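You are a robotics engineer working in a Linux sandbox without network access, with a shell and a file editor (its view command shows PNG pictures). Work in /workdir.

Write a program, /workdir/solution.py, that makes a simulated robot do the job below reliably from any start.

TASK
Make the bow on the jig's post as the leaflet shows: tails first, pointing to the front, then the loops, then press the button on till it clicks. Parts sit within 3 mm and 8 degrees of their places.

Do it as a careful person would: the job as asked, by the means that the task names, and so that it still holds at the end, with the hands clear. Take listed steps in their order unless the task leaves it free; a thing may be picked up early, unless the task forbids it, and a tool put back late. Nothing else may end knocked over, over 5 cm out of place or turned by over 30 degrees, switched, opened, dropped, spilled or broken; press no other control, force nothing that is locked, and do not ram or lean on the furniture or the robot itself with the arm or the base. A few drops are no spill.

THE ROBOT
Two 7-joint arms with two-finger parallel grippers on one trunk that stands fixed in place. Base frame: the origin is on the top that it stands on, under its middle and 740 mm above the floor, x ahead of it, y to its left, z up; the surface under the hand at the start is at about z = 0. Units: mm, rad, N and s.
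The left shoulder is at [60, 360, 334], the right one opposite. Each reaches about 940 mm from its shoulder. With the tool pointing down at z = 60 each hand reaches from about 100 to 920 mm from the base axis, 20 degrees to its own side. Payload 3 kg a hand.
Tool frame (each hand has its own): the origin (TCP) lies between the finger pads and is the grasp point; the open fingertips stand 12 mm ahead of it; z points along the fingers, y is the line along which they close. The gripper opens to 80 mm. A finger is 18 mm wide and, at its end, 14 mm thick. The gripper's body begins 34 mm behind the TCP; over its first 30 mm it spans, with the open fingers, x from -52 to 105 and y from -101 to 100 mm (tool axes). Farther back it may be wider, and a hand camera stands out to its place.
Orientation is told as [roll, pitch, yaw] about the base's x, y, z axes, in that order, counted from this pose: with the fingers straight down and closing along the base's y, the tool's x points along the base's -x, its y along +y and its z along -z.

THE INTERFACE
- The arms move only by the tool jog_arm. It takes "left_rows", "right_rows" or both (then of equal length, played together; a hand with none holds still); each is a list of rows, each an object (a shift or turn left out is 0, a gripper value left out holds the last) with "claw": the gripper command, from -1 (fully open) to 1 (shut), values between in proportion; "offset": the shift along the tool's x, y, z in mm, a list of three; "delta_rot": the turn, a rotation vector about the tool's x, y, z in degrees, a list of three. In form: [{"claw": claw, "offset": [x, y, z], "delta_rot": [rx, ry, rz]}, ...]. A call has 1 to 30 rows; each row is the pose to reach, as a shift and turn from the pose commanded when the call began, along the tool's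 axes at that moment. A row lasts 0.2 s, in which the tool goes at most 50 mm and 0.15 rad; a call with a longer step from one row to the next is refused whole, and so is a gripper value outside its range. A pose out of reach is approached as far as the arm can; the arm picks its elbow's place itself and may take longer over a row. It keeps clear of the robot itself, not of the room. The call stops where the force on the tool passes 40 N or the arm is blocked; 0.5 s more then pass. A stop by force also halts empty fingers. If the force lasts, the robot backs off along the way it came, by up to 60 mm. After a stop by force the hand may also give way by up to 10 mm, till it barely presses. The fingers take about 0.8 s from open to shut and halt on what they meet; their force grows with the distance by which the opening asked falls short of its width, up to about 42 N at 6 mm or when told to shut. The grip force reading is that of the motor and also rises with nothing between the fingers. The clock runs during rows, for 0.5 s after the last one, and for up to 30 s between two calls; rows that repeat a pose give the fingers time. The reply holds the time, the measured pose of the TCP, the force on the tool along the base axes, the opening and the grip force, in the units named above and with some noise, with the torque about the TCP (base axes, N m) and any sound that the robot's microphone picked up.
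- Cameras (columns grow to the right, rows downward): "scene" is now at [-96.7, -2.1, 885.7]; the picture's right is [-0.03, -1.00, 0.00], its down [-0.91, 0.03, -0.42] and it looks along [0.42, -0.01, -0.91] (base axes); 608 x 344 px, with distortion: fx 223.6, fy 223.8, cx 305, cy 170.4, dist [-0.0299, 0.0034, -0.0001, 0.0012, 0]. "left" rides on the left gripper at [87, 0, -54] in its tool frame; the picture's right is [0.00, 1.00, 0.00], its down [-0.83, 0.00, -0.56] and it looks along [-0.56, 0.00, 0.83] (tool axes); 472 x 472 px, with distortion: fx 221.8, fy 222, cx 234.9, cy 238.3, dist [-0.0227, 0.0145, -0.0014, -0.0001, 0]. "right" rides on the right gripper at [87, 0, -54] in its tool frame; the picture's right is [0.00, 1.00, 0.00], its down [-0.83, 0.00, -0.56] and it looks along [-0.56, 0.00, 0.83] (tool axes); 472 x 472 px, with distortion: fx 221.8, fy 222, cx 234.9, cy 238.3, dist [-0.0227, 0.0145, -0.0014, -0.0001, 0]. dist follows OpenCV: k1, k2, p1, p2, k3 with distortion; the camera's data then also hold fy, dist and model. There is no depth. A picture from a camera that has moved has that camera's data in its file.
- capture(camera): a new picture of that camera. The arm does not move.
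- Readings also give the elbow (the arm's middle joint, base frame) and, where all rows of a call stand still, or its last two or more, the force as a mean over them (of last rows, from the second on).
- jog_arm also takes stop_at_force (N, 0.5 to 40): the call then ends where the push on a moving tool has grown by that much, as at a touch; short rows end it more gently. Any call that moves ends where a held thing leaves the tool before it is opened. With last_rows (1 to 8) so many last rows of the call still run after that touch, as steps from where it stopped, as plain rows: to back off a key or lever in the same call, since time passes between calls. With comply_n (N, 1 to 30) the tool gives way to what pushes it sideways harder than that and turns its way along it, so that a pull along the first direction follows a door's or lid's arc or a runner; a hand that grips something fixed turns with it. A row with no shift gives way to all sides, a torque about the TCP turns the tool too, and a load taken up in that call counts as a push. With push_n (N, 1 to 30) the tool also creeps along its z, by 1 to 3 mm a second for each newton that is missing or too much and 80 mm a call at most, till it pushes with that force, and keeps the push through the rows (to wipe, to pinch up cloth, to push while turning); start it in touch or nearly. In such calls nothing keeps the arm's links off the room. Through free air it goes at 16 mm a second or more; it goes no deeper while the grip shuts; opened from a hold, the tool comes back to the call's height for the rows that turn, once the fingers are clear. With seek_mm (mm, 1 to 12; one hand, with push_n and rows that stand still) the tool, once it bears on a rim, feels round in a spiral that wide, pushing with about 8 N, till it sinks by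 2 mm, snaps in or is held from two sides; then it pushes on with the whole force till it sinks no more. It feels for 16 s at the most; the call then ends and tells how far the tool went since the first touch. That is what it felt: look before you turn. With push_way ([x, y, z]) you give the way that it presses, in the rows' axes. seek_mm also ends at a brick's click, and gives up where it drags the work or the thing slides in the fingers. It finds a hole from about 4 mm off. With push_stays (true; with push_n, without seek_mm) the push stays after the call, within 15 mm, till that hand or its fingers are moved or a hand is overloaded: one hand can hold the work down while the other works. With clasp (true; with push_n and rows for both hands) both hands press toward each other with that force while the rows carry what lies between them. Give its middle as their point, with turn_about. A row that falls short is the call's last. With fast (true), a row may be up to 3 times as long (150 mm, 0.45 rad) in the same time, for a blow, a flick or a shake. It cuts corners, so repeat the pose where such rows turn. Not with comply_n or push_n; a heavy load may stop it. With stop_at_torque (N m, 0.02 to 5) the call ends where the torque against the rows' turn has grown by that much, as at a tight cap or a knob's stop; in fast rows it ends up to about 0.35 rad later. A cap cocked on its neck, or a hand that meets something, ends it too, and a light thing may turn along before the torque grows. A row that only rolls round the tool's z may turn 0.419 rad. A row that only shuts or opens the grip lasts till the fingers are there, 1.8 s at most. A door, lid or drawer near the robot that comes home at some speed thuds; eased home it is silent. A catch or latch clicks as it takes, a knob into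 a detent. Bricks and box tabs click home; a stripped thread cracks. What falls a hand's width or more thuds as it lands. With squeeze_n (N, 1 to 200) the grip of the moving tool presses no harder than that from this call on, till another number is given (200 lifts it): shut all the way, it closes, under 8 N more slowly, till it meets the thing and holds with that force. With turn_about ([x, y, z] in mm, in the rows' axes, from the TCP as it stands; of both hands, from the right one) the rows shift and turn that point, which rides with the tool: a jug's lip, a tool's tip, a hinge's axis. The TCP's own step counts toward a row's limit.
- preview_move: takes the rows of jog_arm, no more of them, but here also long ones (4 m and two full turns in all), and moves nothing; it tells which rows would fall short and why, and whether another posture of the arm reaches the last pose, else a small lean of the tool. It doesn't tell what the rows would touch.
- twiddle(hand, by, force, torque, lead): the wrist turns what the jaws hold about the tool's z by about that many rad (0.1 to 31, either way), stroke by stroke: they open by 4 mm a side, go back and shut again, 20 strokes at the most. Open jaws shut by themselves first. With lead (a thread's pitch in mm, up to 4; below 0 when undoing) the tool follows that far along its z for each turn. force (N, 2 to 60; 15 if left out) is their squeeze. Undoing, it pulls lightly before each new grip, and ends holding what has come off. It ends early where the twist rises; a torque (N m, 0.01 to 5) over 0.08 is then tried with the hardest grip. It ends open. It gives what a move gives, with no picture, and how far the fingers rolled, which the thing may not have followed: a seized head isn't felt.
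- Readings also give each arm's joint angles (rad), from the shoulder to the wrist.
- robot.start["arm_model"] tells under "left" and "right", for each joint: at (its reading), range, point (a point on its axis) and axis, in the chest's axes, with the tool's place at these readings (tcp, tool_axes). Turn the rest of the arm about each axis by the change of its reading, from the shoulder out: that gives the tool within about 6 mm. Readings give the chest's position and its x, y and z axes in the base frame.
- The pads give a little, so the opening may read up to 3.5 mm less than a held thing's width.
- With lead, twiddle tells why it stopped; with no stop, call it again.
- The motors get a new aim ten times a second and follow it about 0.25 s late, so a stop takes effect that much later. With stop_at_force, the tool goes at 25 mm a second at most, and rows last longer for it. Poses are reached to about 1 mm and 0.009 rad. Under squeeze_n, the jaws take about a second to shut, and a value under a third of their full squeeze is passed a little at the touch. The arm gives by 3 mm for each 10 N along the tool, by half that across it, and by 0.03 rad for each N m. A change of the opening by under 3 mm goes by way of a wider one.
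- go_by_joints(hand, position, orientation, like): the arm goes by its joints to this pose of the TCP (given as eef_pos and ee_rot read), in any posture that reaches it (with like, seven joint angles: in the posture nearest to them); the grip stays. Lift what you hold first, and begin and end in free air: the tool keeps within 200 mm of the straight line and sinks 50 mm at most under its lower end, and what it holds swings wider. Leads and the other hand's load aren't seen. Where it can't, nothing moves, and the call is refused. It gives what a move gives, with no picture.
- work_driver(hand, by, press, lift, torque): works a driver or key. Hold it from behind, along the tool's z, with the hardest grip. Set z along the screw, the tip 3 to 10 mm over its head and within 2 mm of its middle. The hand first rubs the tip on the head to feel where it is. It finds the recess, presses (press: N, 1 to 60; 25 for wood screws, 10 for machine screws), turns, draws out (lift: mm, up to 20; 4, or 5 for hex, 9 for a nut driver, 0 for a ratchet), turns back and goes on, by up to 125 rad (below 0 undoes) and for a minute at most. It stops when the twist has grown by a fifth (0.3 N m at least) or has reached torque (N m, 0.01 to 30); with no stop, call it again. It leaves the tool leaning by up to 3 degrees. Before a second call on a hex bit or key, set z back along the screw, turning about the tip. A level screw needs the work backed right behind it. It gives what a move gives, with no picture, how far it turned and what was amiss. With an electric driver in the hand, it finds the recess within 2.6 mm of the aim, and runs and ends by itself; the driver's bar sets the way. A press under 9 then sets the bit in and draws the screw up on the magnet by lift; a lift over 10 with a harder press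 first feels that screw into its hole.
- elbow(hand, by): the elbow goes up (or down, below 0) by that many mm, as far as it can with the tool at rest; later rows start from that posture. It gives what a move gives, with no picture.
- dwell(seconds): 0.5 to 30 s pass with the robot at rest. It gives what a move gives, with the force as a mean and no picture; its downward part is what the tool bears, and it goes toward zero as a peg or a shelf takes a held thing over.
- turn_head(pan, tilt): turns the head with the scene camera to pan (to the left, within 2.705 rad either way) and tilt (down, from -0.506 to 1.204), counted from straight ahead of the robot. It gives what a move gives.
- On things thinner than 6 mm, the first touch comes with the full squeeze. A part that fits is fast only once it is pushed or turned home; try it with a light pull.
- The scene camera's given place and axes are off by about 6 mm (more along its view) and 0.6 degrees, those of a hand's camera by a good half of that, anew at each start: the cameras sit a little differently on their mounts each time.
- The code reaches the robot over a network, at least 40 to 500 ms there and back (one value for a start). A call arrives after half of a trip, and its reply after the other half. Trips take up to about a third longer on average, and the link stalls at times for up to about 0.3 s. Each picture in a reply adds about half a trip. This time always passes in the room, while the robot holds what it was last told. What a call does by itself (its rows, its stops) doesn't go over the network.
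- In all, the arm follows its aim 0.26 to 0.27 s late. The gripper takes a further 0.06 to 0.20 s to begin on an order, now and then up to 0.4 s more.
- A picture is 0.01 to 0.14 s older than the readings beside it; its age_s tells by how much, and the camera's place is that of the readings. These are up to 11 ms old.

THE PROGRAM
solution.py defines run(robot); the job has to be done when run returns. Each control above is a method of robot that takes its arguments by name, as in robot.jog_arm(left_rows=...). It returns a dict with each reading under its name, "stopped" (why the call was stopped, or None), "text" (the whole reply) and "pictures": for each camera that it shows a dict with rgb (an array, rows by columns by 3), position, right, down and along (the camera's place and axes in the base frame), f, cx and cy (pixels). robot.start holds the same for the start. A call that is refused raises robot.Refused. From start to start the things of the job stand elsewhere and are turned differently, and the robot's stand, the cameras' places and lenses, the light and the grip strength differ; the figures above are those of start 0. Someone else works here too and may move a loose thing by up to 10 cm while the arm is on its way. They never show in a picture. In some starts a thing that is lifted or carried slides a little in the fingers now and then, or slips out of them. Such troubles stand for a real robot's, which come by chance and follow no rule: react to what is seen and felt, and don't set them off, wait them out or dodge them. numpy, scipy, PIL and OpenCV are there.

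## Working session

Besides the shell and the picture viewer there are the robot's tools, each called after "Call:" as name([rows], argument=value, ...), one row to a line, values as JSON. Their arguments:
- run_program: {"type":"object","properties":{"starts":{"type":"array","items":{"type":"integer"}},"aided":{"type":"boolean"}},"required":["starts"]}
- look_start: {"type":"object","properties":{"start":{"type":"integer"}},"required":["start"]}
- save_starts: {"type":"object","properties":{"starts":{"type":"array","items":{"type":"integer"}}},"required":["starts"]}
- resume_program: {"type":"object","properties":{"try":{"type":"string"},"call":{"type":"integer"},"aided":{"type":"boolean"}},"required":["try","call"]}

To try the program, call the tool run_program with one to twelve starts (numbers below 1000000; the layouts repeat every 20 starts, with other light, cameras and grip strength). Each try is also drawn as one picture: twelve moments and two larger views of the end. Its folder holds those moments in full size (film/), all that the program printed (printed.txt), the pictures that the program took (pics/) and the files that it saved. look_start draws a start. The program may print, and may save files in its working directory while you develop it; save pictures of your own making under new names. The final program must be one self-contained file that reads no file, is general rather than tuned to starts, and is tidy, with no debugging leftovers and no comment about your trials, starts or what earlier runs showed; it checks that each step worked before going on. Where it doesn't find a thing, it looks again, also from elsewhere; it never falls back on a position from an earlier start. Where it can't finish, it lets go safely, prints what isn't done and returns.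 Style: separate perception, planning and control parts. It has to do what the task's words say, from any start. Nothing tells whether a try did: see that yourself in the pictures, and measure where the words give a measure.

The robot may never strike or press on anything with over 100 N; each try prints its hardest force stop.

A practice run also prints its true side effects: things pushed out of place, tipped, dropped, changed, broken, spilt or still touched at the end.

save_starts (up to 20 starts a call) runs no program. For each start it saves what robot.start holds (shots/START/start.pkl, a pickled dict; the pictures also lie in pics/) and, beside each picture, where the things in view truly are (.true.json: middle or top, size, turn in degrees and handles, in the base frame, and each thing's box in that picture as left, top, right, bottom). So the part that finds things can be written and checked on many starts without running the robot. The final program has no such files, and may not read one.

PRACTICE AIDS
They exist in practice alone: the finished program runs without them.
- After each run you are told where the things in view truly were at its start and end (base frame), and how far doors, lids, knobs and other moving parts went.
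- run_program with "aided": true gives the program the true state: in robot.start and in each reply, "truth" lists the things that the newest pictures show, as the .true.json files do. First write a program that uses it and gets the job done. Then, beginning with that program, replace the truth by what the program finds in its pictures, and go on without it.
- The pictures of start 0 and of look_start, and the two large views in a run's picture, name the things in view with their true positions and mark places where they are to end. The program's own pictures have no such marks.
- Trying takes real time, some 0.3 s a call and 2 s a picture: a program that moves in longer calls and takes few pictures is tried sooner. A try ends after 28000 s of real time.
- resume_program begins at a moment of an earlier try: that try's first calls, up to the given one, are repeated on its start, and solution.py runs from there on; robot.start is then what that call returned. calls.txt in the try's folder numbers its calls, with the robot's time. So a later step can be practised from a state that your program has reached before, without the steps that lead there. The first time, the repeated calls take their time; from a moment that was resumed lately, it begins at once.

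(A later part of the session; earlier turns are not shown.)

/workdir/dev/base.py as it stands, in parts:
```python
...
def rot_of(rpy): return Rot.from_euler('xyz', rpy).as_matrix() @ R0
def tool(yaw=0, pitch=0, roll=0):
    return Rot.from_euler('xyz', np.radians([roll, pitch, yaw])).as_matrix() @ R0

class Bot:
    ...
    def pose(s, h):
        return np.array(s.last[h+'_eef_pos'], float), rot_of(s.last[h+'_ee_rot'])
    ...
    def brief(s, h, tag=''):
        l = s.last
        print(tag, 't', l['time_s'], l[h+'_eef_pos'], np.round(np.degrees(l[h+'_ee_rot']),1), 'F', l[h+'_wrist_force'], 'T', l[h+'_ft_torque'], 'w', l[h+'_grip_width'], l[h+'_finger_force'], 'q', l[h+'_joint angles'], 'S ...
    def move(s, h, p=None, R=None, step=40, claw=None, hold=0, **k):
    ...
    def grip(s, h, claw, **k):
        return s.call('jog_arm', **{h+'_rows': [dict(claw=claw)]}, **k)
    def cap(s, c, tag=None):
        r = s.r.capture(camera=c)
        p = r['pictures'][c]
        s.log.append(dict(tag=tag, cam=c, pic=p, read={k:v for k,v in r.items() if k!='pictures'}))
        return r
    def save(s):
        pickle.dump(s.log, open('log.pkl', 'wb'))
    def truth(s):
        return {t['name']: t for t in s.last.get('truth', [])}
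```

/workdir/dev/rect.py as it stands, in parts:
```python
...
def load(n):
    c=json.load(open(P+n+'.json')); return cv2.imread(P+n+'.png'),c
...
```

View /workdir/pics/a.png

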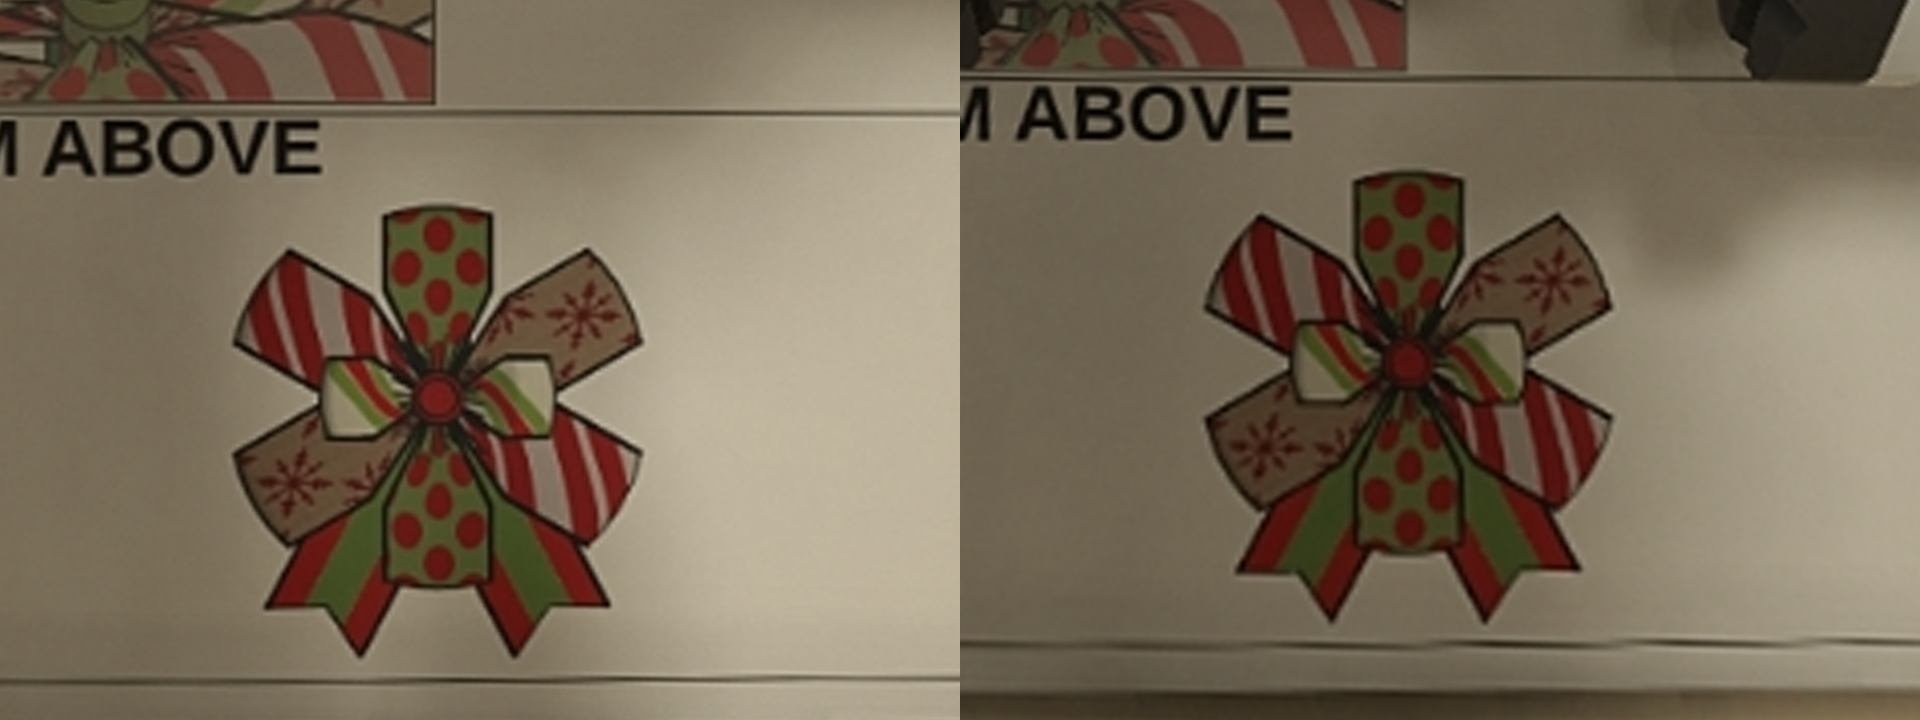

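View /workdir/pics/b.png

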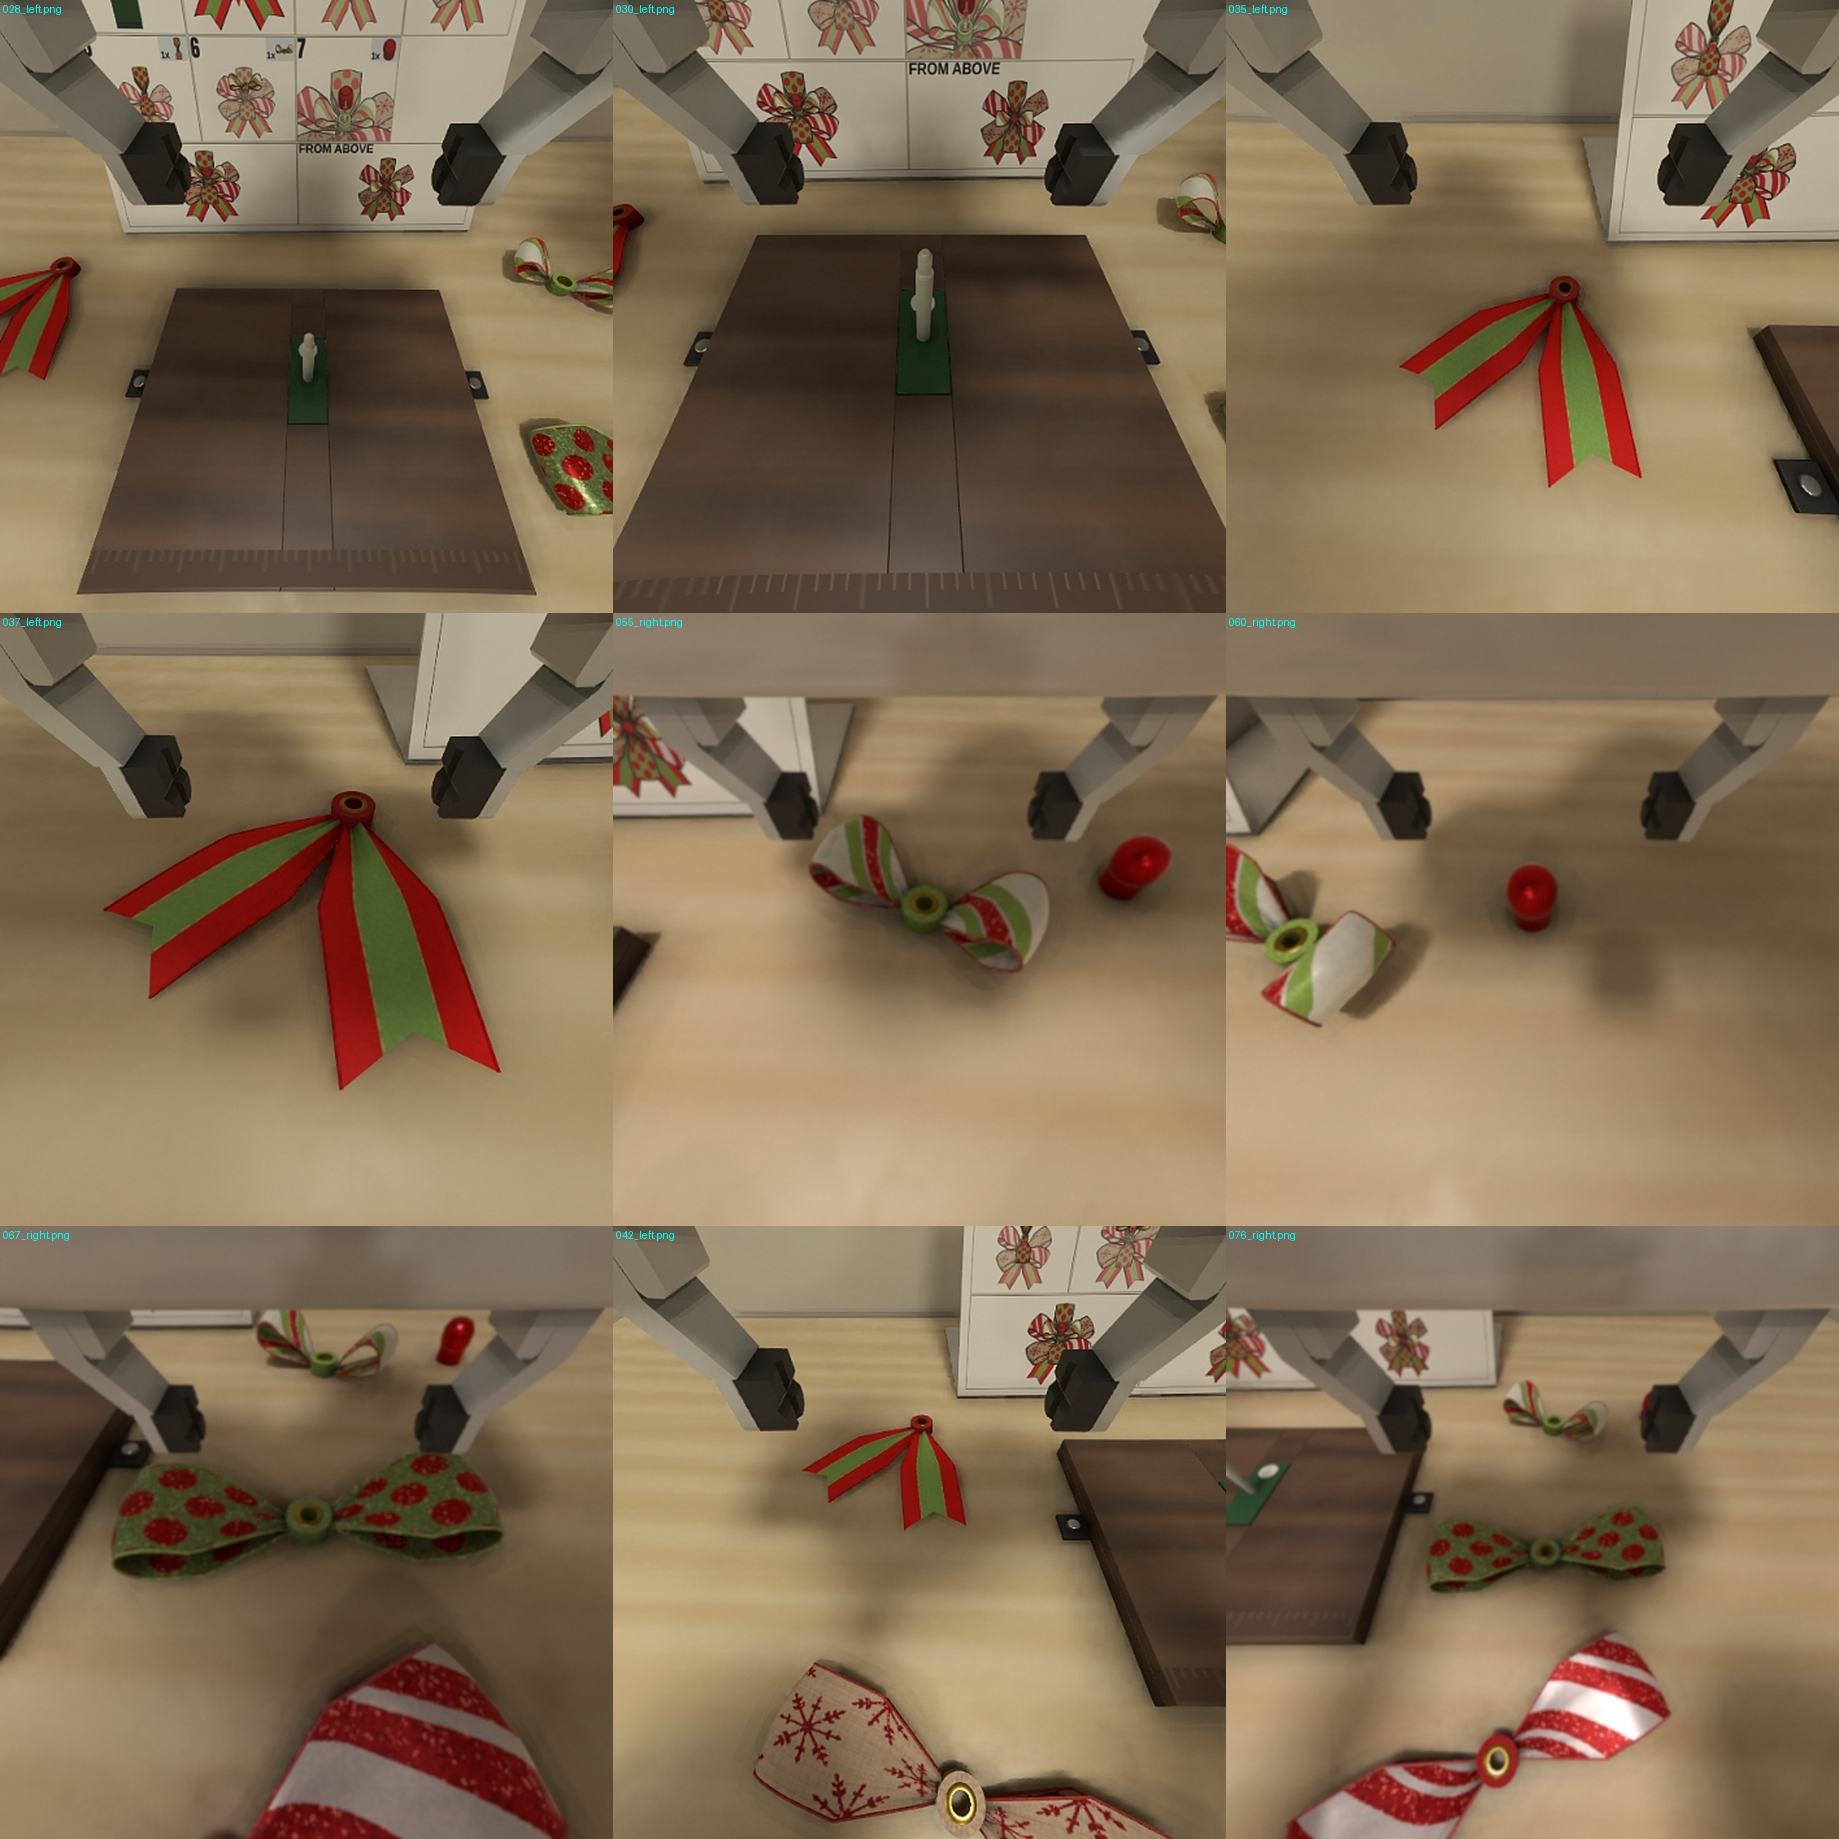

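```bash
cd /workdir; python - <<'E'
from PIL import Image, ImageDraw
import pickle,numpy as np
W=Image.new('RGB',(236*8,236*3))
k=0
for s in range(12):
    d=pickle.load(open(f'shots/{s}/start.pkl','rb'))
    for c in ['left','right']:
        p=d['pictures'][c]
        print(s,c,np.round(p['position']-np.array(d[c+'_eef_pos']),1),p['along'],p['right'],p['f'],p['cx'],p['cy'],p['rgb'].shape)
        i=Image.fromarray(p['rgb']).resize((236,236)); ImageDraw.Draw(i).text((3,3),f'{s}{c}',fill=(0,255,255))
        W.paste(i,((k%8)*236,(k//8)*236));k+=1
W.save('pics/a.png')
E
```

```text
0 left [-86.8   0.3  53. ] [ 5.617e-01  3.000e-04 -8.274e-01] [-5.e-04  1.e+00  1.e-04] 221.8 234.9 238.3 (472, 472, 3)
0 right [-87.3  -1.7  53.8] [ 5.617e-01  2.000e-04 -8.274e-01] [-5.e-04  1.e+00 -1.e-04] 221.8 234.9 238.3 (472, 472, 3)
1 left [-86.8   0.6  53.5] [ 5.609e-01 -1.000e-04 -8.278e-01] [0.0021 1.     0.0013] 221.8 234.9 238.3 (472, 472, 3)
1 right [-87.3  -1.4  54.3] [ 5.606e-01 -3.000e-04 -8.280e-01] [1.9e-03 1.0e+00 9.0e-04] 221.8 234.9 238.3 (472, 472, 3)
2 left [-86.1   0.1  53.5] [ 5.619e-01  7.000e-04 -8.272e-01] [3.0e-04 1.0e+00 1.1e-03] 221.8 234.9 238.3 (472, 472, 3)
2 right [-87.4   1.2  54.3] [ 5.620e-01  8.000e-04 -8.272e-01] [5.0e-04 1.0e+00 1.4e-03] 221.8 234.9 238.3 (472, 472, 3)
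3 left [-86.2   0.   53.5] [ 5.629e-01 -3.000e-04 -8.266e-01] [-8.e-04  1.e+00 -9.e-04] 221.8 234.9 238.3 (472, 472, 3)
3 right [-87.5   0.8  53.9] [ 5.623e-01  1.000e-04 -8.269e-01] [-6.e-04  1.e+00 -3.e-04] 221.8 234.9 238.3 (472, 472, 3)
4 left [-87.    0.3  53.3] [ 5.616e-01  2.000e-04 -8.274e-01] [-1.3e-03  1.0e+00 -7.0e-04] 221.8 234.9 238.3 (472, 472, 3)
4 right [-86.5  -1.6  54.3] [ 5.614e-01  2.000e-04 -8.276e-01] [-1.1e-03  1.0e+00 -6.0e-04] 221.8 234.9 238.3 (472, 472, 3)
5 left [-86.9   0.2  53.3] [ 0.5634 -0.0011 -0.8262] [ 7.e-04  1.e+00 -8.e-04] 221.8 234.9 238.3 (472, 472, 3)
5 right [-86.7  -1.3  53.7] [ 0.5634 -0.0009 -0.8261] [ 6.e-04  1.e+00 -6.e-04] 221.8 234.9 238.3 (472, 472, 3)
6 left [-86.6   0.3  53.3] [ 5.624e-01 -3.000e-04 -8.269e-01] [7.e-04 1.e+00 1.e-04] 221.8 234.9 238.3 (472, 472, 3)
6 right [-88.1  -1.   54. ] [ 5.621e-01 -3.000e-04 -8.271e-01] [7.e-04 1.e+00 2.e-04] 221.8 234.9 238.3 (472, 472, 3)
7 left [-86.4  -0.1  53.7] [ 0.5627 -0.0009 -0.8266] [ 1.2e-03  1.0e+00 -3.0e-04] 221.8 234.9 238.3 (472, 472, 3)
7 right [-87.5   0.6  54.2] [ 0.5628 -0.0009 -0.8266] [ 1.1e-03  1.0e+00 -3.0e-04] 221.8 234.9 238.3 (472, 472, 3)
8 left [-86.2   0.   53.4] [ 0.5622  0.001  -0.827 ] [3.0e-04 1.0e+00 1.5e-03] 221.8 234.9 238.3 (472, 472, 3)
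8 right [-86.8   1.1  54.1] [ 0.5624  0.0009 -0.8268] [2.0e-04 1.0e+00 1.3e-03] 221.8 234.9 238.3 (472, 472, 3)
9 left [-86.6  -0.1  53.3] [ 5.627e-01 -8.000e-04 -8.267e-01] [ 8.e-04  1.e+00 -4.e-04] 221.8 234.9 238.3 (472, 472, 3)
9 right [-85.7  -0.1  54. ] [ 0.5623 -0.0013 -0.827 ] [ 9.e-04  1.e+00 -1.e-03] 221.8 234.9 238.3 (472, 472, 3)
10 left [-86.2  -0.2  53.2] [ 0.5608  0.0009 -0.828 ] [-5.e-04  1.e+00  8.e-04] 221.8 234.9 238.3 (472, 472, 3)
10 right [-87.6   1.3  54.3] [ 0.5613  0.0009 -0.8276] [-4.e-04  1.e+00  9.e-04] 221.8 234.9 238.3 (472, 472, 3)
11 left [-86.9   0.2  53.4] [ 5.619e-01  3.000e-04 -8.272e-01] [1.e-04 1.e+00 4.e-04] 221.8 234.9 238.3 (472, 472, 3)
11 right [-87.3  -1.1  53.9] [ 5.623e-01  8.000e-04 -8.270e-01] [0.e+00 1.e+00 9.e-04] 221.8 234.9 238.3 (472, 472, 3)
```

View /workdir/pics/a.png

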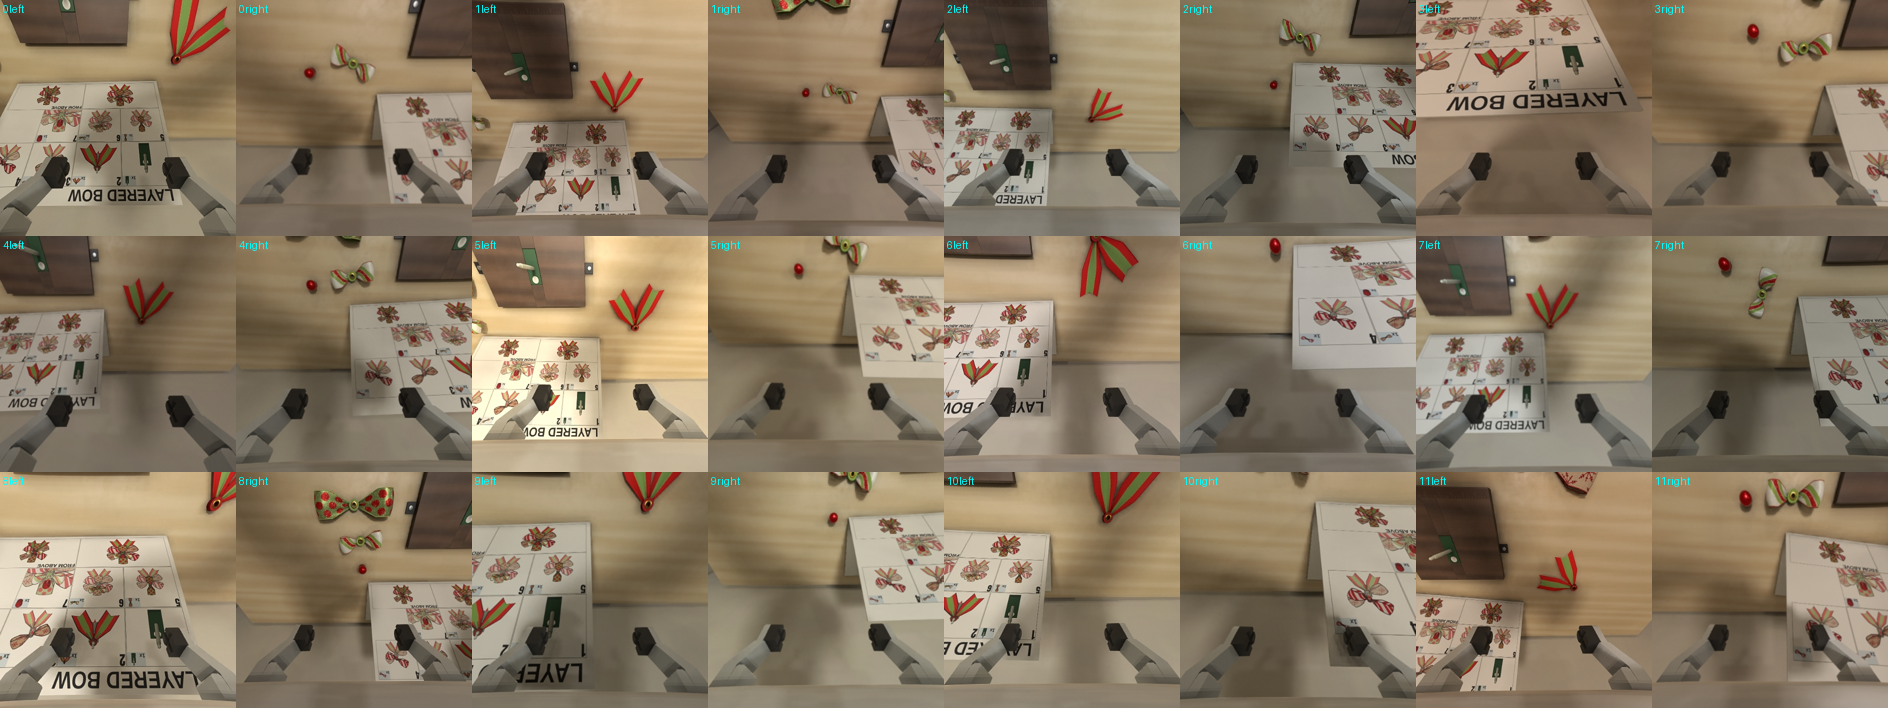

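```bash
cd /workdir; python - <<'E'
import pickle,numpy as np,re
exec(open('dev/base.py').read())
L=pickle.load(open('runs/003_start0/log.pkl','rb'))
rows=[l for l in open('runs/003_start0/printed.txt') if l.startswith(' t ')]
rows=rows[2:]
print(len(rows),len(L))
for l,e in zip(rows,L):
    a=re.findall(r'\[([^\]]*)\]',l)
    p=np.array(eval(a[0]));r=np.array(list(map(float,a[1].split())))
    R=rot_of(np.radians(r));c=e['pic']
    print(e['cam'],p,np.round(R.T@(c['position']-p),1),np.round(R.T@c['along'],4),np.round(R.T@c['right'],4),c['age_s'])
E
```

```text
22 22
left [521.6  32.8 269.8] [ 87.4   0.5 -53.1] [-0.5625 -0.0012  0.8268] [-1.e-03  1.e+00  7.e-04] 0.05
left [623.4 141.3 261. ] [ 87.4   0.3 -53.2] [-0.5626  0.0017  0.8268] [ 8.0e-04  1.0e+00 -1.4e-03] 0.038
left [620.2  32.9 259.3] [ 87.    0.4 -53.3] [-5.621e-01 -5.000e-04  8.270e-01] [3.e-04 1.e+00 8.e-04] 0.027
left [622.1 -70.4 259.5] [ 87.    0.5 -53.6] [-0.5629 -0.0012  0.8265] [-2.0e-04  1.0e+00  1.3e-03] 0.046
left [582.1 -70.6 171.1] [ 87.2   0.4 -53.7] [-5.604e-01  5.000e-04  8.282e-01] [-1.e-04  1.e+00 -7.e-04] 0.031
left [583.   34.7 170.2] [ 87.4   0.5 -53.3] [-0.5615  0.002   0.8274] [ 7.0e-04  1.0e+00 -1.8e-03] 0.03
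left [581.2 140.9 169. ] [ 86.8   0.  -53.4] [-0.5617  0.0019  0.8274] [ 0.0014  1.     -0.0012] 0.029
left [561.2 129.6 123.6] [ 87.    0.3 -53.6] [-5.627e-01  7.000e-04  8.267e-01] [ 2.e-04  1.e+00 -7.e-04] 0.027
left [560.9 -59.1 123.9] [ 87.1  -0.  -53.8] [-0.5623 -0.0031  0.8269] [-5.0e-04  1.0e+00  3.4e-03] 0.036
left [360.4  20.2 200. ] [ 86.9   0.5 -53.5] [-0.5611 -0.      0.8277] [6.e-04 1.e+00 4.e-04] 0.034
left [359.7  20.6 130.3] [ 86.9   0.2 -53.1] [-0.5623  0.001   0.8269] [ 1.3e-03  1.0e+00 -3.0e-04] 0.033
left [433.5 306.1 139.8] [ 86.7   0.2 -53.3] [-5.618e-01  4.000e-04  8.272e-01] [1.1e-03 1.0e+00 3.0e-04] 0.039
left [434.2 307.   58.2] [ 86.9   0.4 -53.3] [-0.5618 -0.0009  0.8272] [5.0e-04 1.0e+00 1.4e-03] 0.024
left [308.9 284.1 150.6] [ 87.1   0.3 -53.3] [-5.622e-01  1.000e-04  8.269e-01] [1.3e-03 1.0e+00 8.0e-04] 0.023
left [308.9 284.1 150.7] [ 87.1   0.3 -53.3] [-0.5623 -0.      0.8269] [1.2e-03 1.0e+00 9.0e-04] 0.047
right [ 466.9 -249.5  139.4] [ 87.3  -1.3 -54.2] [-5.612e-01  1.000e-04  8.277e-01] [3.e-04 1.e+00 3.e-04] 0.034
right [ 467.2 -248.    70.6] [ 87.3  -1.4 -54.1] [-5.610e-01 -1.000e-04  8.278e-01] [2.e-04 1.e+00 2.e-04] 0.023
right [ 488.4 -363.6   70. ] [ 87.4  -1.3 -54. ] [-0.5621 -0.0009  0.8271] [-1.e-04  1.e+00  9.e-04] 0.045
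right [ 302.4 -235.2  120.7] [ 87.2  -1.4 -54. ] [-5.620e-01 -2.000e-04  8.272e-01] [-4.e-04  1.e+00 -0.e+00] 0.054
right [ 302.8 -236.2   69.4] [ 87.2  -1.5 -53.9] [-5.609e-01  2.000e-04  8.279e-01] [-1.e-04  1.e+00 -1.e-04] 0.042
right [ 280.8 -229.9  150.6] [ 87.2  -1.5 -53.9] [-5.620e-01  6.000e-04  8.271e-01] [ 0.e+00  1.e+00 -6.e-04] 0.026
right [ 279.  -228.   150.5] [ 87.2  -1.7 -53.9] [-5.619e-01  6.000e-04  8.272e-01] [ 1.e-04  1.e+00 -6.e-04] 0.037
```

```bash
cd /workdir/dev; cat > e2.py <<'E'
def prev(b,h,p,R):
    p0,Ra=b.pose(h)
    d=Ra.T@(np.array(p,float)-p0); w=Rot.from_matrix(Ra.T@R).as_rotvec()
    try:
        r=b.r.preview_move(**{h+'_rows':[dict(offset=d.tolist(),delta_rot=np.degrees(w).tolist())]})
        return r
    except b.r.Refused as e:
        return {'text':'REFUSED '+str(e)}
def run(robot):
    b = Bot(robot)
    b.move('right',[400,-300,300]); b.move('left',[400,300,300])
    first=True
    for h,p,yaw in [('left',(196,267),-112),('left',(200,334),-109),('left',(212,430),-63),('left',(232,345),64),('left',(195,572),-106),('right',(174,-207),-62),('right',(147,-199),-67),('right',(217,-300),-69),('right',(228,-430),-89),('right',(120,-117),-107),
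       ('right',(196,267),-112),('right',(200,334),-109),('left',(174,-207),-62),('left',(120,-117),-107)]:
        for z in (12,100):
            for y in (yaw,yaw+180):
                r=prev(b,h,[p[0],p[1],z],tool(y))
                if first: print(r.keys()); first=False
                print(h,p,z,y,'->',r['text'])
E
cat base.py e2.py > ../solution.py
```

```text
(no output)
```

Call:
run_program(starts=[0])

```text
start 0: the program ran to its end; ended at 10 s after 58 calls; force stops 0; side effects: none; picture: runs/004_start0/film.png
truly, at the start (base frame, mm): banded ribbon tails middle [434.0, 306.0, 6.0], turned -113.0 degrees; snowflake ribbon loops middle [196.0, 267.0, 15.0], turned -112.0 degrees; red striped ribbon loops middle [174.0, -207.0, 15.0], turned -62.0 degrees; dotted ribbon loops middle [303.0, -236.0, 15.0], turned -85.0 degrees; small lime ribbon loops middle [467.0, -249.0, 20.0], turned -118.0 degrees; red bow button middle [489.0, -362.0, 17.0], turned -75.0 degrees; bow leaflet middle [643.0, 34.0, 133.0], turned -89.0 degrees; green bow back middle [360.0, 20.0, 51.0], turned -90.0 degrees
truly, at the end (base frame, mm): banded ribbon tails middle [434.0, 306.0, 6.0], turned -113.0 degrees; snowflake ribbon loops middle [196.0, 267.0, 15.0], turned -112.0 degrees; red striped ribbon loops middle [174.0, -207.0, 15.0], turned -62.0 degrees; dotted ribbon loops middle [303.0, -236.0, 15.0], turned -85.0 degrees; small lime ribbon loops middle [467.0, -249.0, 20.0], turned -118.0 degrees; red bow button middle [489.0, -362.0, 17.0], turned -75.0 degrees; green bow back middle [360.0, 20.0, 51.0], turned -90.0 degrees; bow leaflet middle [643.0, 34.0, 133.0], turned -89.0 degrees
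he arm would meet the robot's body; short by 43.0 mm and 0.087 rad; no clear posture reaches the last pose from here; it does with the tool turned by [0.192, 0.489, 0.0] rad about the base axes)
right (200, 334) 12 -109 -> right hand would fall short: row 1 (row 1: the arm would meet the robot's body; short by 175.0 mm and 0.471 rad; no clear posture reaches the last pose from here)
right (200, 334) 12 71 -> right hand would fall short: row 1 (row 1: the arm would meet the robot's body; short by 107.0 mm and 0.175 rad; no clear posture reaches the last pose from here)
right (200, 334) 100 -109 -> right hand would fall short: row 1 (row 1: the arm would meet the robot's body; short by 174.0 mm and 0.471 rad; no clear posture reaches the last pose from here)
right (200, 334) 100 71 -> right hand would fall short: row 1 (row 1: the arm would meet the robot's body; short by 64.0 mm and 0.105 rad; no clear posture reaches the last pose from here)
left (174, -207) 12 -62 -> left hand would fall short: row 1 (row 1: the arm would meet the robot's body; short by 7.0 mm and 0.017 rad; no clear posture reaches the last pose from here; it does with the tool turned by [-0.122, 0.227, 0.0] rad about the base axes)
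left (174, -207) 12 118 -> left hand would fall short: row 1 (row 1: the arm would meet the robot's body; short by 145.0 mm and 0.471 rad; no clear posture reaches the last pose from here; it does with the tool turned by [-0.227, -0.122, 0.0] rad about the base axes)
left (174, -207) 100 -62 -> left hand would fall short: row 1 (row 1: the arm would meet the robot's body; short by 6.0 mm and 0.017 rad; no clear posture reaches the last pose from here; it does with the tool turned by [-0.122, 0.227, 0.0] rad about the base axes)
left (174, -207) 100 118 -> left hand would fall short: row 1 (row 1: the arm would meet the robot's body; short by 139.0 mm and 0.489 rad; no clear posture reaches the last pose from here; it does with the tool turned by [-0.227, -0.122, 0.0] rad about the base axes)
left (120, -117) 12 -107 -> every row is in reach
left (120, -117) 12 73 -> left hand would fall short: row 1 (row 1: the arm would meet the robot's body; short by 16.0 mm and 0.035 rad; another posture of the arm reaches the last pose)
left (120, -117) 100 -107 -> every row is in reach
left (120, -117) 100 73 -> left hand would fall short: row 1 (row 1: the arm would meet the robot's body; short by 38.0 mm and 0.087 rad; another posture of the arm reaches the last pose)
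```

```bash
cd /workdir; sed -e 's/hand would fall short: row 1 (row 1://; s/no clear posture reaches the last pose from here/NOPOST/; s/rad about the base axes//; s/another posture of the arm reaches the last pose/OTHER/' runs/004_start0/printed.txt
```

```text
dict_keys(['stopped', 'text', 'left hand would fall short', 'pictures'])
left (196, 267) 12 -112 -> left  the arm would meet the robot's body; short by 191.0 mm and 1.065 rad; NOPOST)
left (196, 267) 12 68 -> left  the arm would meet the robot's body; short by 192.0 mm and 0.646 rad; NOPOST)
left (196, 267) 100 -112 -> left  the arm would meet the robot's body; short by 149.0 mm and 1.03 rad; NOPOST; it does with the tool turned by [0.105, 0.244, 0.0] )
left (196, 267) 100 68 -> left  joint 4 at its end (1 is at the shoulder); short by 142.0 mm and 0.593 rad; NOPOST; it does with the tool turned by [0.105, 0.244, 0.0] )
left (200, 334) 12 -109 -> left  the arm would meet the robot's body; short by 198.0 mm and 1.082 rad; NOPOST)
left (200, 334) 12 71 -> left  joint 4 at its end (1 is at the shoulder); short by 196.0 mm and 0.698 rad; NOPOST)
left (200, 334) 100 -109 -> left  the arm would meet the robot's body; short by 152.0 mm and 1.012 rad; NOPOST)
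left (200, 334) 100 71 -> left  joint 4 at its end (1 is at the shoulder); short by 147.0 mm and 0.646 rad; NOPOST)
left (212, 430) 12 -63 -> left  the arm would meet the robot's body; short by 219.0 mm and 0.663 rad; NOPOST; it does with the tool turned by [-0.244, 0.471, 0.0] )
left (212, 430) 12 117 -> left  the arm would meet the robot's body; short by 218.0 mm and 1.222 rad; NOPOST; it does with the tool turned by [-0.244, 0.471, 0.0] )
left (212, 430) 100 -63 -> left  the arm would meet the robot's body; short by 160.0 mm and 0.593 rad; NOPOST; it does with the tool turned by [-0.122, 0.227, 0.0] )
left (212, 430) 100 117 -> left  the arm would meet the robot's body; short by 167.0 mm and 1.134 rad; NOPOST; it does with the tool turned by [-0.122, 0.227, 0.0] )
left (232, 345) 12 64 -> left  the arm would meet the robot's body; short by 175.0 mm and 0.593 rad; NOPOST; it does with the tool turned by [-0.175, 0.489, 0.0] )
left (232, 345) 12 244 -> left  the arm would meet the robot's body; short by 174.0 mm and 1.047 rad; NOPOST; it does with the tool turned by [0.227, 0.471, 0.0] )
left (232, 345) 100 64 -> left  the arm would meet the robot's body; short by 125.0 mm and 0.524 rad; NOPOST; it does with the tool turned by [-0.087, 0.244, 0.0] )
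left (232, 345) 100 244 -> left  the arm would meet the robot's body; short by 128.0 mm and 0.995 rad; NOPOST; it does with the tool turned by [0.122, 0.227, 0.0] )
left (195, 572) 12 -106 -> left  the arm would meet the robot's body; short by 269.0 mm and 1.117 rad; OTHER)
left (195, 572) 12 74 -> left  the arm would meet the robot's body; short by 270.0 mm and 0.785 rad; OTHER)
left (195, 572) 100 -106 -> left  joint 2, 4 at its end (1 is at the shoulder); short by 179.0 mm and 0.838 rad; OTHER)
left (195, 572) 100 74 -> left  joint 2, 4 at its end (1 is at the shoulder); short by 181.0 mm and 0.593 rad; OTHER)
right (174, -207) 12 -62 -> right  joint 2, 4 at its end (1 is at the shoulder); short by 197.0 mm and 0.559 rad; NOPOST; it does with the tool turned by [-0.122, 0.227, 0.0] )
right (174, -207) 12 118 -> right  joint 2, 4 at its end (1 is at the shoulder); short by 197.0 mm and 1.065 rad; NOPOST; it does with the tool turned by [-0.227, -0.122, 0.0] )
right (174, -207) 100 -62 -> right  joint 2, 4 at its end (1 is at the shoulder); short by 149.0 mm and 0.506 rad; NOPOST; it does with the tool turned by [-0.122, 0.227, 0.0] )
right (174, -207) 100 118 -> right  joint 2, 4 at its end (1 is at the shoulder); short by 148.0 mm and 0.977 rad; NOPOST; it does with the tool turned by [-0.227, -0.122, 0.0] )
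right (147, -199) 12 -67 -> right  joint 2, 4 at its end (1 is at the shoulder); short by 222.0 mm and 0.663 rad; NOPOST; it does with the tool turned by [-0.105, 0.244, 0.0] )
right (147, -199) 12 113 -> right  joint 2, 4 at its end (1 is at the shoulder); short by 222.0 mm and 1.1 rad; OTHER)
right (147, -199) 100 -67 -> right  joint 2, 4 at its end (1 is at the shoulder); short by 173.0 mm and 0.611 rad; NOPOST; it does with the tool turned by [-0.105, 0.244, 0.0] )
right (147, -199) 100 113 -> right  joint 2, 4 at its end (1 is at the shoulder); short by 173.0 mm and 0.995 rad; NOPOST; it does with the tool turned by [-0.105, -0.244, 0.0] )
right (217, -300) 12 -69 -> right  the arm would meet the robot's body; short by 178.0 mm and 0.628 rad; NOPOST)
right (217, -300) 12 111 -> right  the arm would meet the robot's body; short by 177.0 mm and 0.995 rad; NOPOST)
right (217, -300) 100 -69 -> right  the arm would meet the robot's body; short by 129.0 mm and 0.576 rad; NOPOST; it does with the tool turned by [-0.087, 0.244, 0.0] )
right (217, -300) 100 111 -> right  the arm would meet the robot's body; short by 137.0 mm and 0.977 rad; NOPOST; it does with the tool turned by [-0.087, 0.244, 0.0] )
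right (228, -430) 12 -89 -> right  the arm would meet the robot's body; short by 203.0 mm and 0.89 rad; NOPOST; it does with the tool turned by [0.0, 0.262, 0.0] )
right (228, -430) 12 91 -> right  the arm would meet the robot's body; short by 209.0 mm and 0.925 rad; NOPOST; it does with the tool turned by [0.0, 0.262, 0.0] )
right (228, -430) 100 -89 -> right  the arm would meet the robot's body; short by 155.0 mm and 0.803 rad; NOPOST; it does with the tool turned by [0.0, 0.262, 0.0] )
right (228, -430) 100 91 -> right  the arm would meet the robot's body; short by 150.0 mm and 0.803 rad; NOPOST; it does with the tool turned by [0.0, 0.262, 0.0] )
right (120, -117) 12 -107 -> right  joint 2, 4 at its end (1 is at the shoulder); short by 227.0 mm and 0.942 rad; OTHER)
right (120, -117) 12 73 -> right  joint 2, 4 at its end (1 is at the shoulder); short by 232.0 mm and 0.663 rad; OTHER)
right (120, -117) 100 -107 -> right  joint 2, 4 at its end (1 is at the shoulder); short by 176.0 mm and 0.838 rad; OTHER)
right (120, -117) 100 73 -> right  joint 2, 4 at its end (1 is at the shoulder); short by 174.0 mm and 0.559 rad; OTHER)
right (196, 267) 12 -112 -> right  the arm would meet the robot's body; short by 152.0 mm and 0.454 rad; NOPOST)
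right (196, 267) 12 68 -> right  the arm would meet the robot's body; short by 52.0 mm and 0.087 rad; NOPOST)
right (196, 267) 100 -112 -> right  the arm would meet the robot's body; short by 149.0 mm and 0.454 rad; NOPOST; it does with the tool turned by [0.105, 0.244, 0.0] )
right (196, 267) 100 68 -> right  the arm would meet the robot's body; short by 43.0 mm and 0.087 rad; NOPOST; it does with the tool turned by [0.192, 0.489, 0.0] )
right (200, 334) 12 -109 -> right  the arm would meet the robot's body; short by 175.0 mm and 0.471 rad; NOPOST)
right (200, 334) 12 71 -> right  the arm would meet the robot's body; short by 107.0 mm and 0.175 rad; NOPOST)
right (200, 334) 100 -109 -> right  the arm would meet the robot's body; short by 174.0 mm and 0.471 rad; NOPOST)
right (200, 334) 100 71 -> right  the arm would meet the robot's body; short by 64.0 mm and 0.105 rad; NOPOST)
left (174, -207) 12 -62 -> left  the arm would meet the robot's body; short by 7.0 mm and 0.017 rad; NOPOST; it does with the tool turned by [-0.122, 0.227, 0.0] )
left (174, -207) 12 118 -> left  the arm would meet the robot's body; short by 145.0 mm and 0.471 rad; NOPOST; it does with the tool turned by [-0.227, -0.122, 0.0] )
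left (174, -207) 100 -62 -> left  the arm would meet the robot's body; short by 6.0 mm and 0.017 rad; NOPOST; it does with the tool turned by [-0.122, 0.227, 0.0] )
left (174, -207) 100 118 -> left  the arm would meet the robot's body; short by 139.0 mm and 0.489 rad; NOPOST; it does with the tool turned by [-0.227, -0.122, 0.0] )
left (120, -117) 12 -107 -> every row is in reach
left (120, -117) 12 73 -> left  the arm would meet the robot's body; short by 16.0 mm and 0.035 rad; OTHER)
left (120, -117) 100 -107 -> every row is in reach
left (120, -117) 100 73 -> left  the arm would meet the robot's body; short by 38.0 mm and 0.087 rad; OTHER)
```

View /workdir/runs/003_start0/film.png

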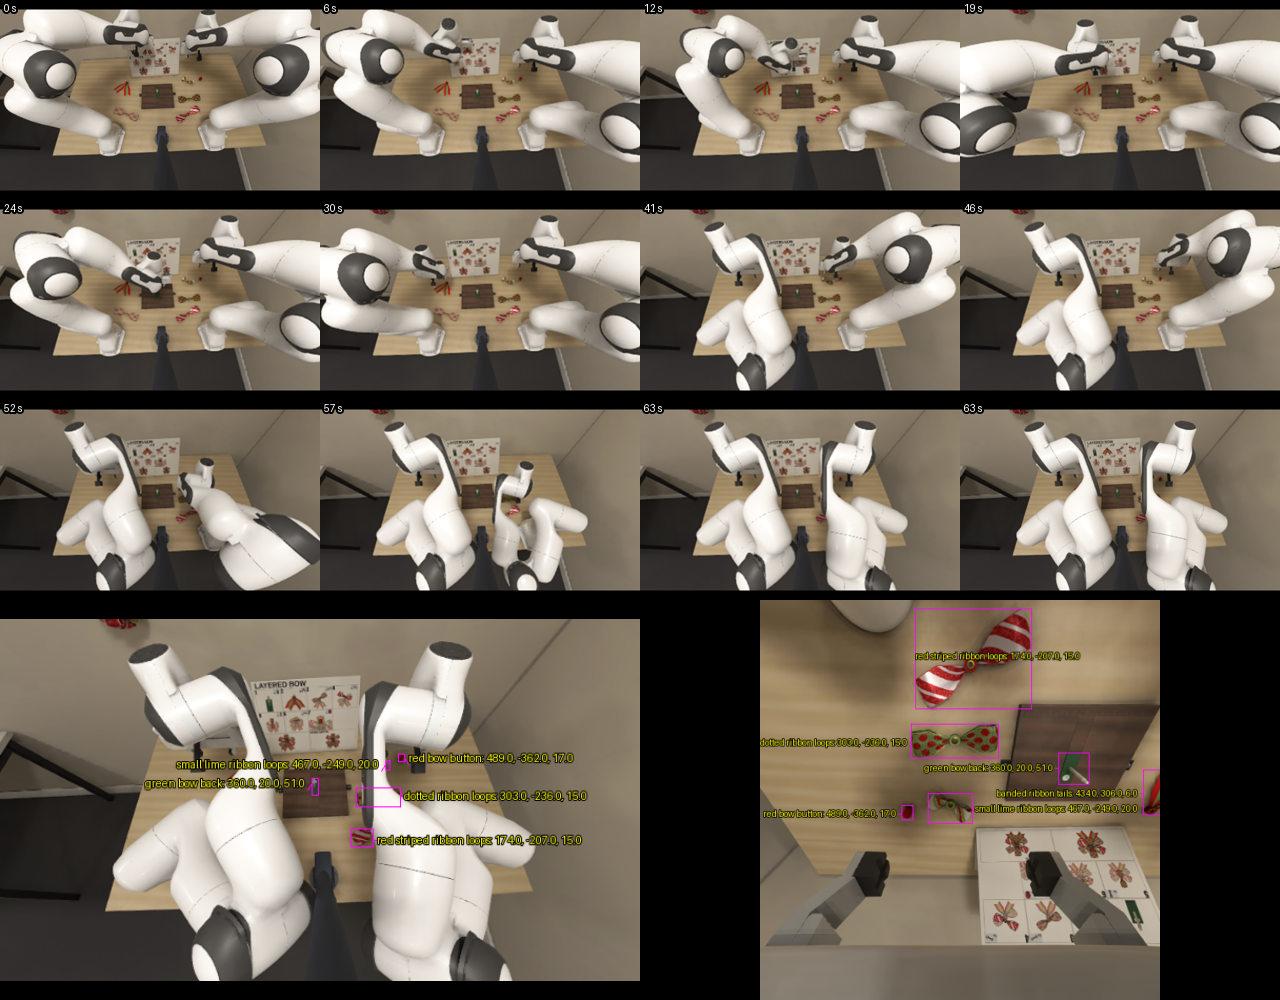

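```bash
cd /workdir/dev; cat >> base.py <<'E'
    def fine(s, h, p=None, R=None, n=2, tol=0.3):
        for i in range(n):
            s.move(h, p, R, hold=2)
            if p is None or np.linalg.norm(s.pose(h)[0]-p) < tol: break
def claw(w): return float(np.clip(1-w/40, -1, 1))
def show(b,*keys):
    for n,t in b.truth().items():
        if any(k in n for k in keys): print('   TRUE',n,t['centre'],t['yaw'],t['tilt'],t['foot_top_z'],t['size'])
E
cat > e3.py <<'E'
def run(robot):
    b = Bot(robot)
    h='left'
    b.move('right',[450,-350,300]); b.move(h,[450,284,300])
    hub=np.array([485.5,284.1,0])
    R=tool(-23)
    b.move(h,hub+[0,0,60],R,claw=claw(40)); b.brief(h)
    b.move(h,hold=2); b.brief(h); b.move(h,hold=2); b.brief(h)
    b.fine(h,hub+[0,0,60],R); b.brief(h); b.cap(h)
    b.fine(h,hub+[0,0,22],R); b.brief(h); b.cap(h)
    b.move(h,hub+[0,0,5],R,step=2,stop_at_force=3); b.brief(h,'touch'); print(b.last['text'])
    z=b.pose(h)[0][2]
    b.fine(h,hub+[0,0,z+1.5],R); b.brief(h)
    b.grip(h,1); b.brief(h,'grip'); b.cap(h); show(b,'tails')
    b.move(h,hub+[0,0,125],R); b.brief(h); b.cap(h); show(b,'tails')
    b.move(h,[360,20,125],tool(0)); b.fine(h,[360,20,110],tool(0)); b.brief(h); b.cap(h); show(b,'tails')
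    b.move(h,[360,20,88],step=2,stop_at_force=4); b.brief(h,'ins'); b.cap(h); show(b,'tails')
    if not b.last['stopped']:
        b.move(h,[360,20,35],step=4,stop_at_force=4); b.brief(h,'ins2'); b.cap(h); show(b,'tails')
        b.move(h,b.pose(h)[0]+[0,0,1.5])
        b.grip(h,claw(34)); b.brief(h); b.cap(h); show(b,'tails')
        b.move(h,[360,20,130]); b.cap(h); show(b,'tails')
    b.save()
E
cat base.py e3.py > ../solution.py
```

```text
(no output)
```

Call:
run_program(starts=[0], aided=true)

```text
start 0: the program ran to its end; ended at 28 s after 24 calls; force stops 0; side effects: bow tails is still touched; picture: runs/005_start0/film.png
truly, at the start (base frame, mm): banded ribbon tails middle [434.0, 306.0, 6.0], turned -113.0 degrees; snowflake ribbon loops middle [196.0, 267.0, 15.0], turned -112.0 degrees; red striped ribbon loops middle [174.0, -207.0, 15.0], turned -62.0 degrees; dotted ribbon loops middle [303.0, -236.0, 15.0], turned -85.0 degrees; small lime ribbon loops middle [467.0, -249.0, 20.0], turned -118.0 degrees; red bow button middle [489.0, -362.0, 17.0], turned -75.0 degrees; bow leaflet middle [643.0, 34.0, 133.0], turned -89.0 degrees; green bow back middle [360.0, 20.0, 51.0], turned -90.0 degrees
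truly, at the end (base frame, mm): banded ribbon tails middle [302.0, 20.0, 84.0], turned -90.0 degrees; snowflake ribbon loops middle [196.0, 267.0, 15.0], turned -112.0 degrees; red striped ribbon loops middle [174.0, -207.0, 15.0], turned -62.0 degrees; dotted ribbon loops middle [303.0, -236.0, 15.0], turned -85.0 degrees; small lime ribbon loops middle [467.0, -249.0, 20.0], turned -118.0 degrees; red bow button middle [489.0, -362.0, 17.0], turned -75.0 degrees; green bow back middle [359.0, 20.0, 51.0], turned -90.0 degrees; bow leaflet middle [643.0, 34.0, 133.0], turned -89.0 degrees
204, 0.429, -0.017, 2.567, 0.056, 0.143, -0.265] STOP stopped in row 7 (left hand): the force on the tool changed by as much as was asked; the commanded pose now lies on the row's line, as far along as the tool got {}
time_s: 14.9
left_eef_pos: [485.4, 284.6, 12.6]
left_ee_rot: [0.0, -0.002, -0.4]
left_wrist_force: [-0.1, 0.2, 0.5]
left_ft_torque: [0.03, -0.01, 0.02]
left_grip_width: 39.9
left_finger_force: 0.0
left_joint angles: [0.204, 0.429, -0.017, 2.567, 0.056, 0.143, -0.265]
left_elbow: [262.5, 321.0, 586.9]
right_eef_pos: [449.2, -349.7, 300.3]
right_ee_rot: [0.0, 0.0, 0.0]
right_wrist_force: [-0.5, 0.6, 0.4]
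right_ft_torque: [0.01, 0.02, 0.02]
right_grip_width: 80.0
right_finger_force: 0.1
right_joint angles: [0.07, -0.449, -0.042, 2.615, -0.021, 0.976, 0.044]
right_elbow: [-5.2, -369.2, 653.3]
left joints allow a turn about the tool's z of: [4.189, -3.142]
chest position: [-0.0, 0.0, 333.9]
chest axes: [[1.0, 0.0, 0.0], [0.0, 1.0, 0.0], [0.0, 0.0, 1.0]]
head pan, tilt: [-0.033, 1.133]
stopped in row 7 (left hand): the force on the tool changed by as much as was asked; the commanded pose now lies on the row's line, as far along as the tool got
 t 17.4 [485.4, 284.4, 13.6] [  0.   -0.2 -22.9] F [0.0, -0.3, 0.0] T [0.0, -0.03, 0.0] w 39.9 0.0 q [0.204, 0.424, -0.017, 2.569, 0.054, 0.145, -0.265]   {}
grip t 18.4 [485.4, 284.4, 14.8] [ -0.1   0.1 -23.2] F [0.9, 1.2, 1.9] T [0.0, 0.04, -0.05] w 21.9 41.8 q [0.202, 0.421, -0.016, 2.567, 0.052, 0.157, -0.271]   {}
   TRUE banded ribbon tails [432.0, 307.0, 6.0] -113.0 0 [0.0, 12.0] [162.0, 134.0, 12.0]
 t 19.8 [485.1, 283.8, 123.4] [ -0.1   0.2 -23.2] F [-0.4, 0.1, 0.3] T [0.01, 0.01, -0.03] w 21.9 42.2 q [0.223, 0.075, -0.044, 2.625, 0.012, 0.445, -0.237]   {}
   TRUE banded ribbon tails [432.0, 306.0, 115.0] -113.0 0 [109.0, 121.0] [162.0, 134.0, 12.0]
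 t 24.7 [359.6, 19.8, 110.0] [ 0.  -0.1 -0.3] F [-0.3, 0.4, 0.4] T [0.01, 0.04, -0.02] w 21.9 42.2 q [0.607, 0.166, 0.227, 2.555, -0.094, 0.426, 0.913]   {}
   TRUE banded ribbon tails [302.0, 20.0, 101.0] -90.0 0 [95.0, 108.0] [162.0, 134.0, 12.0]
ins t 27.9 [360.2, 19.4, 92.9] [ 0.  -0.2 -0.3] F [1.0, 0.1, 1.5] T [-0.01, -0.02, -0.01] w 21.9 42.3 q [0.618, 0.216, 0.211, 2.55, -0.129, 0.38, 0.937] STOP stopped in row 12 (left hand): the force on the tool changed by as much as was asked; the commanded pose now lies on the row's line, as far along as the tool got {}
   TRUE banded ribbon tails [302.0, 20.0, 84.0] -90.0 0 [77.0, 90.0] [162.0, 134.0, 12.0]
```

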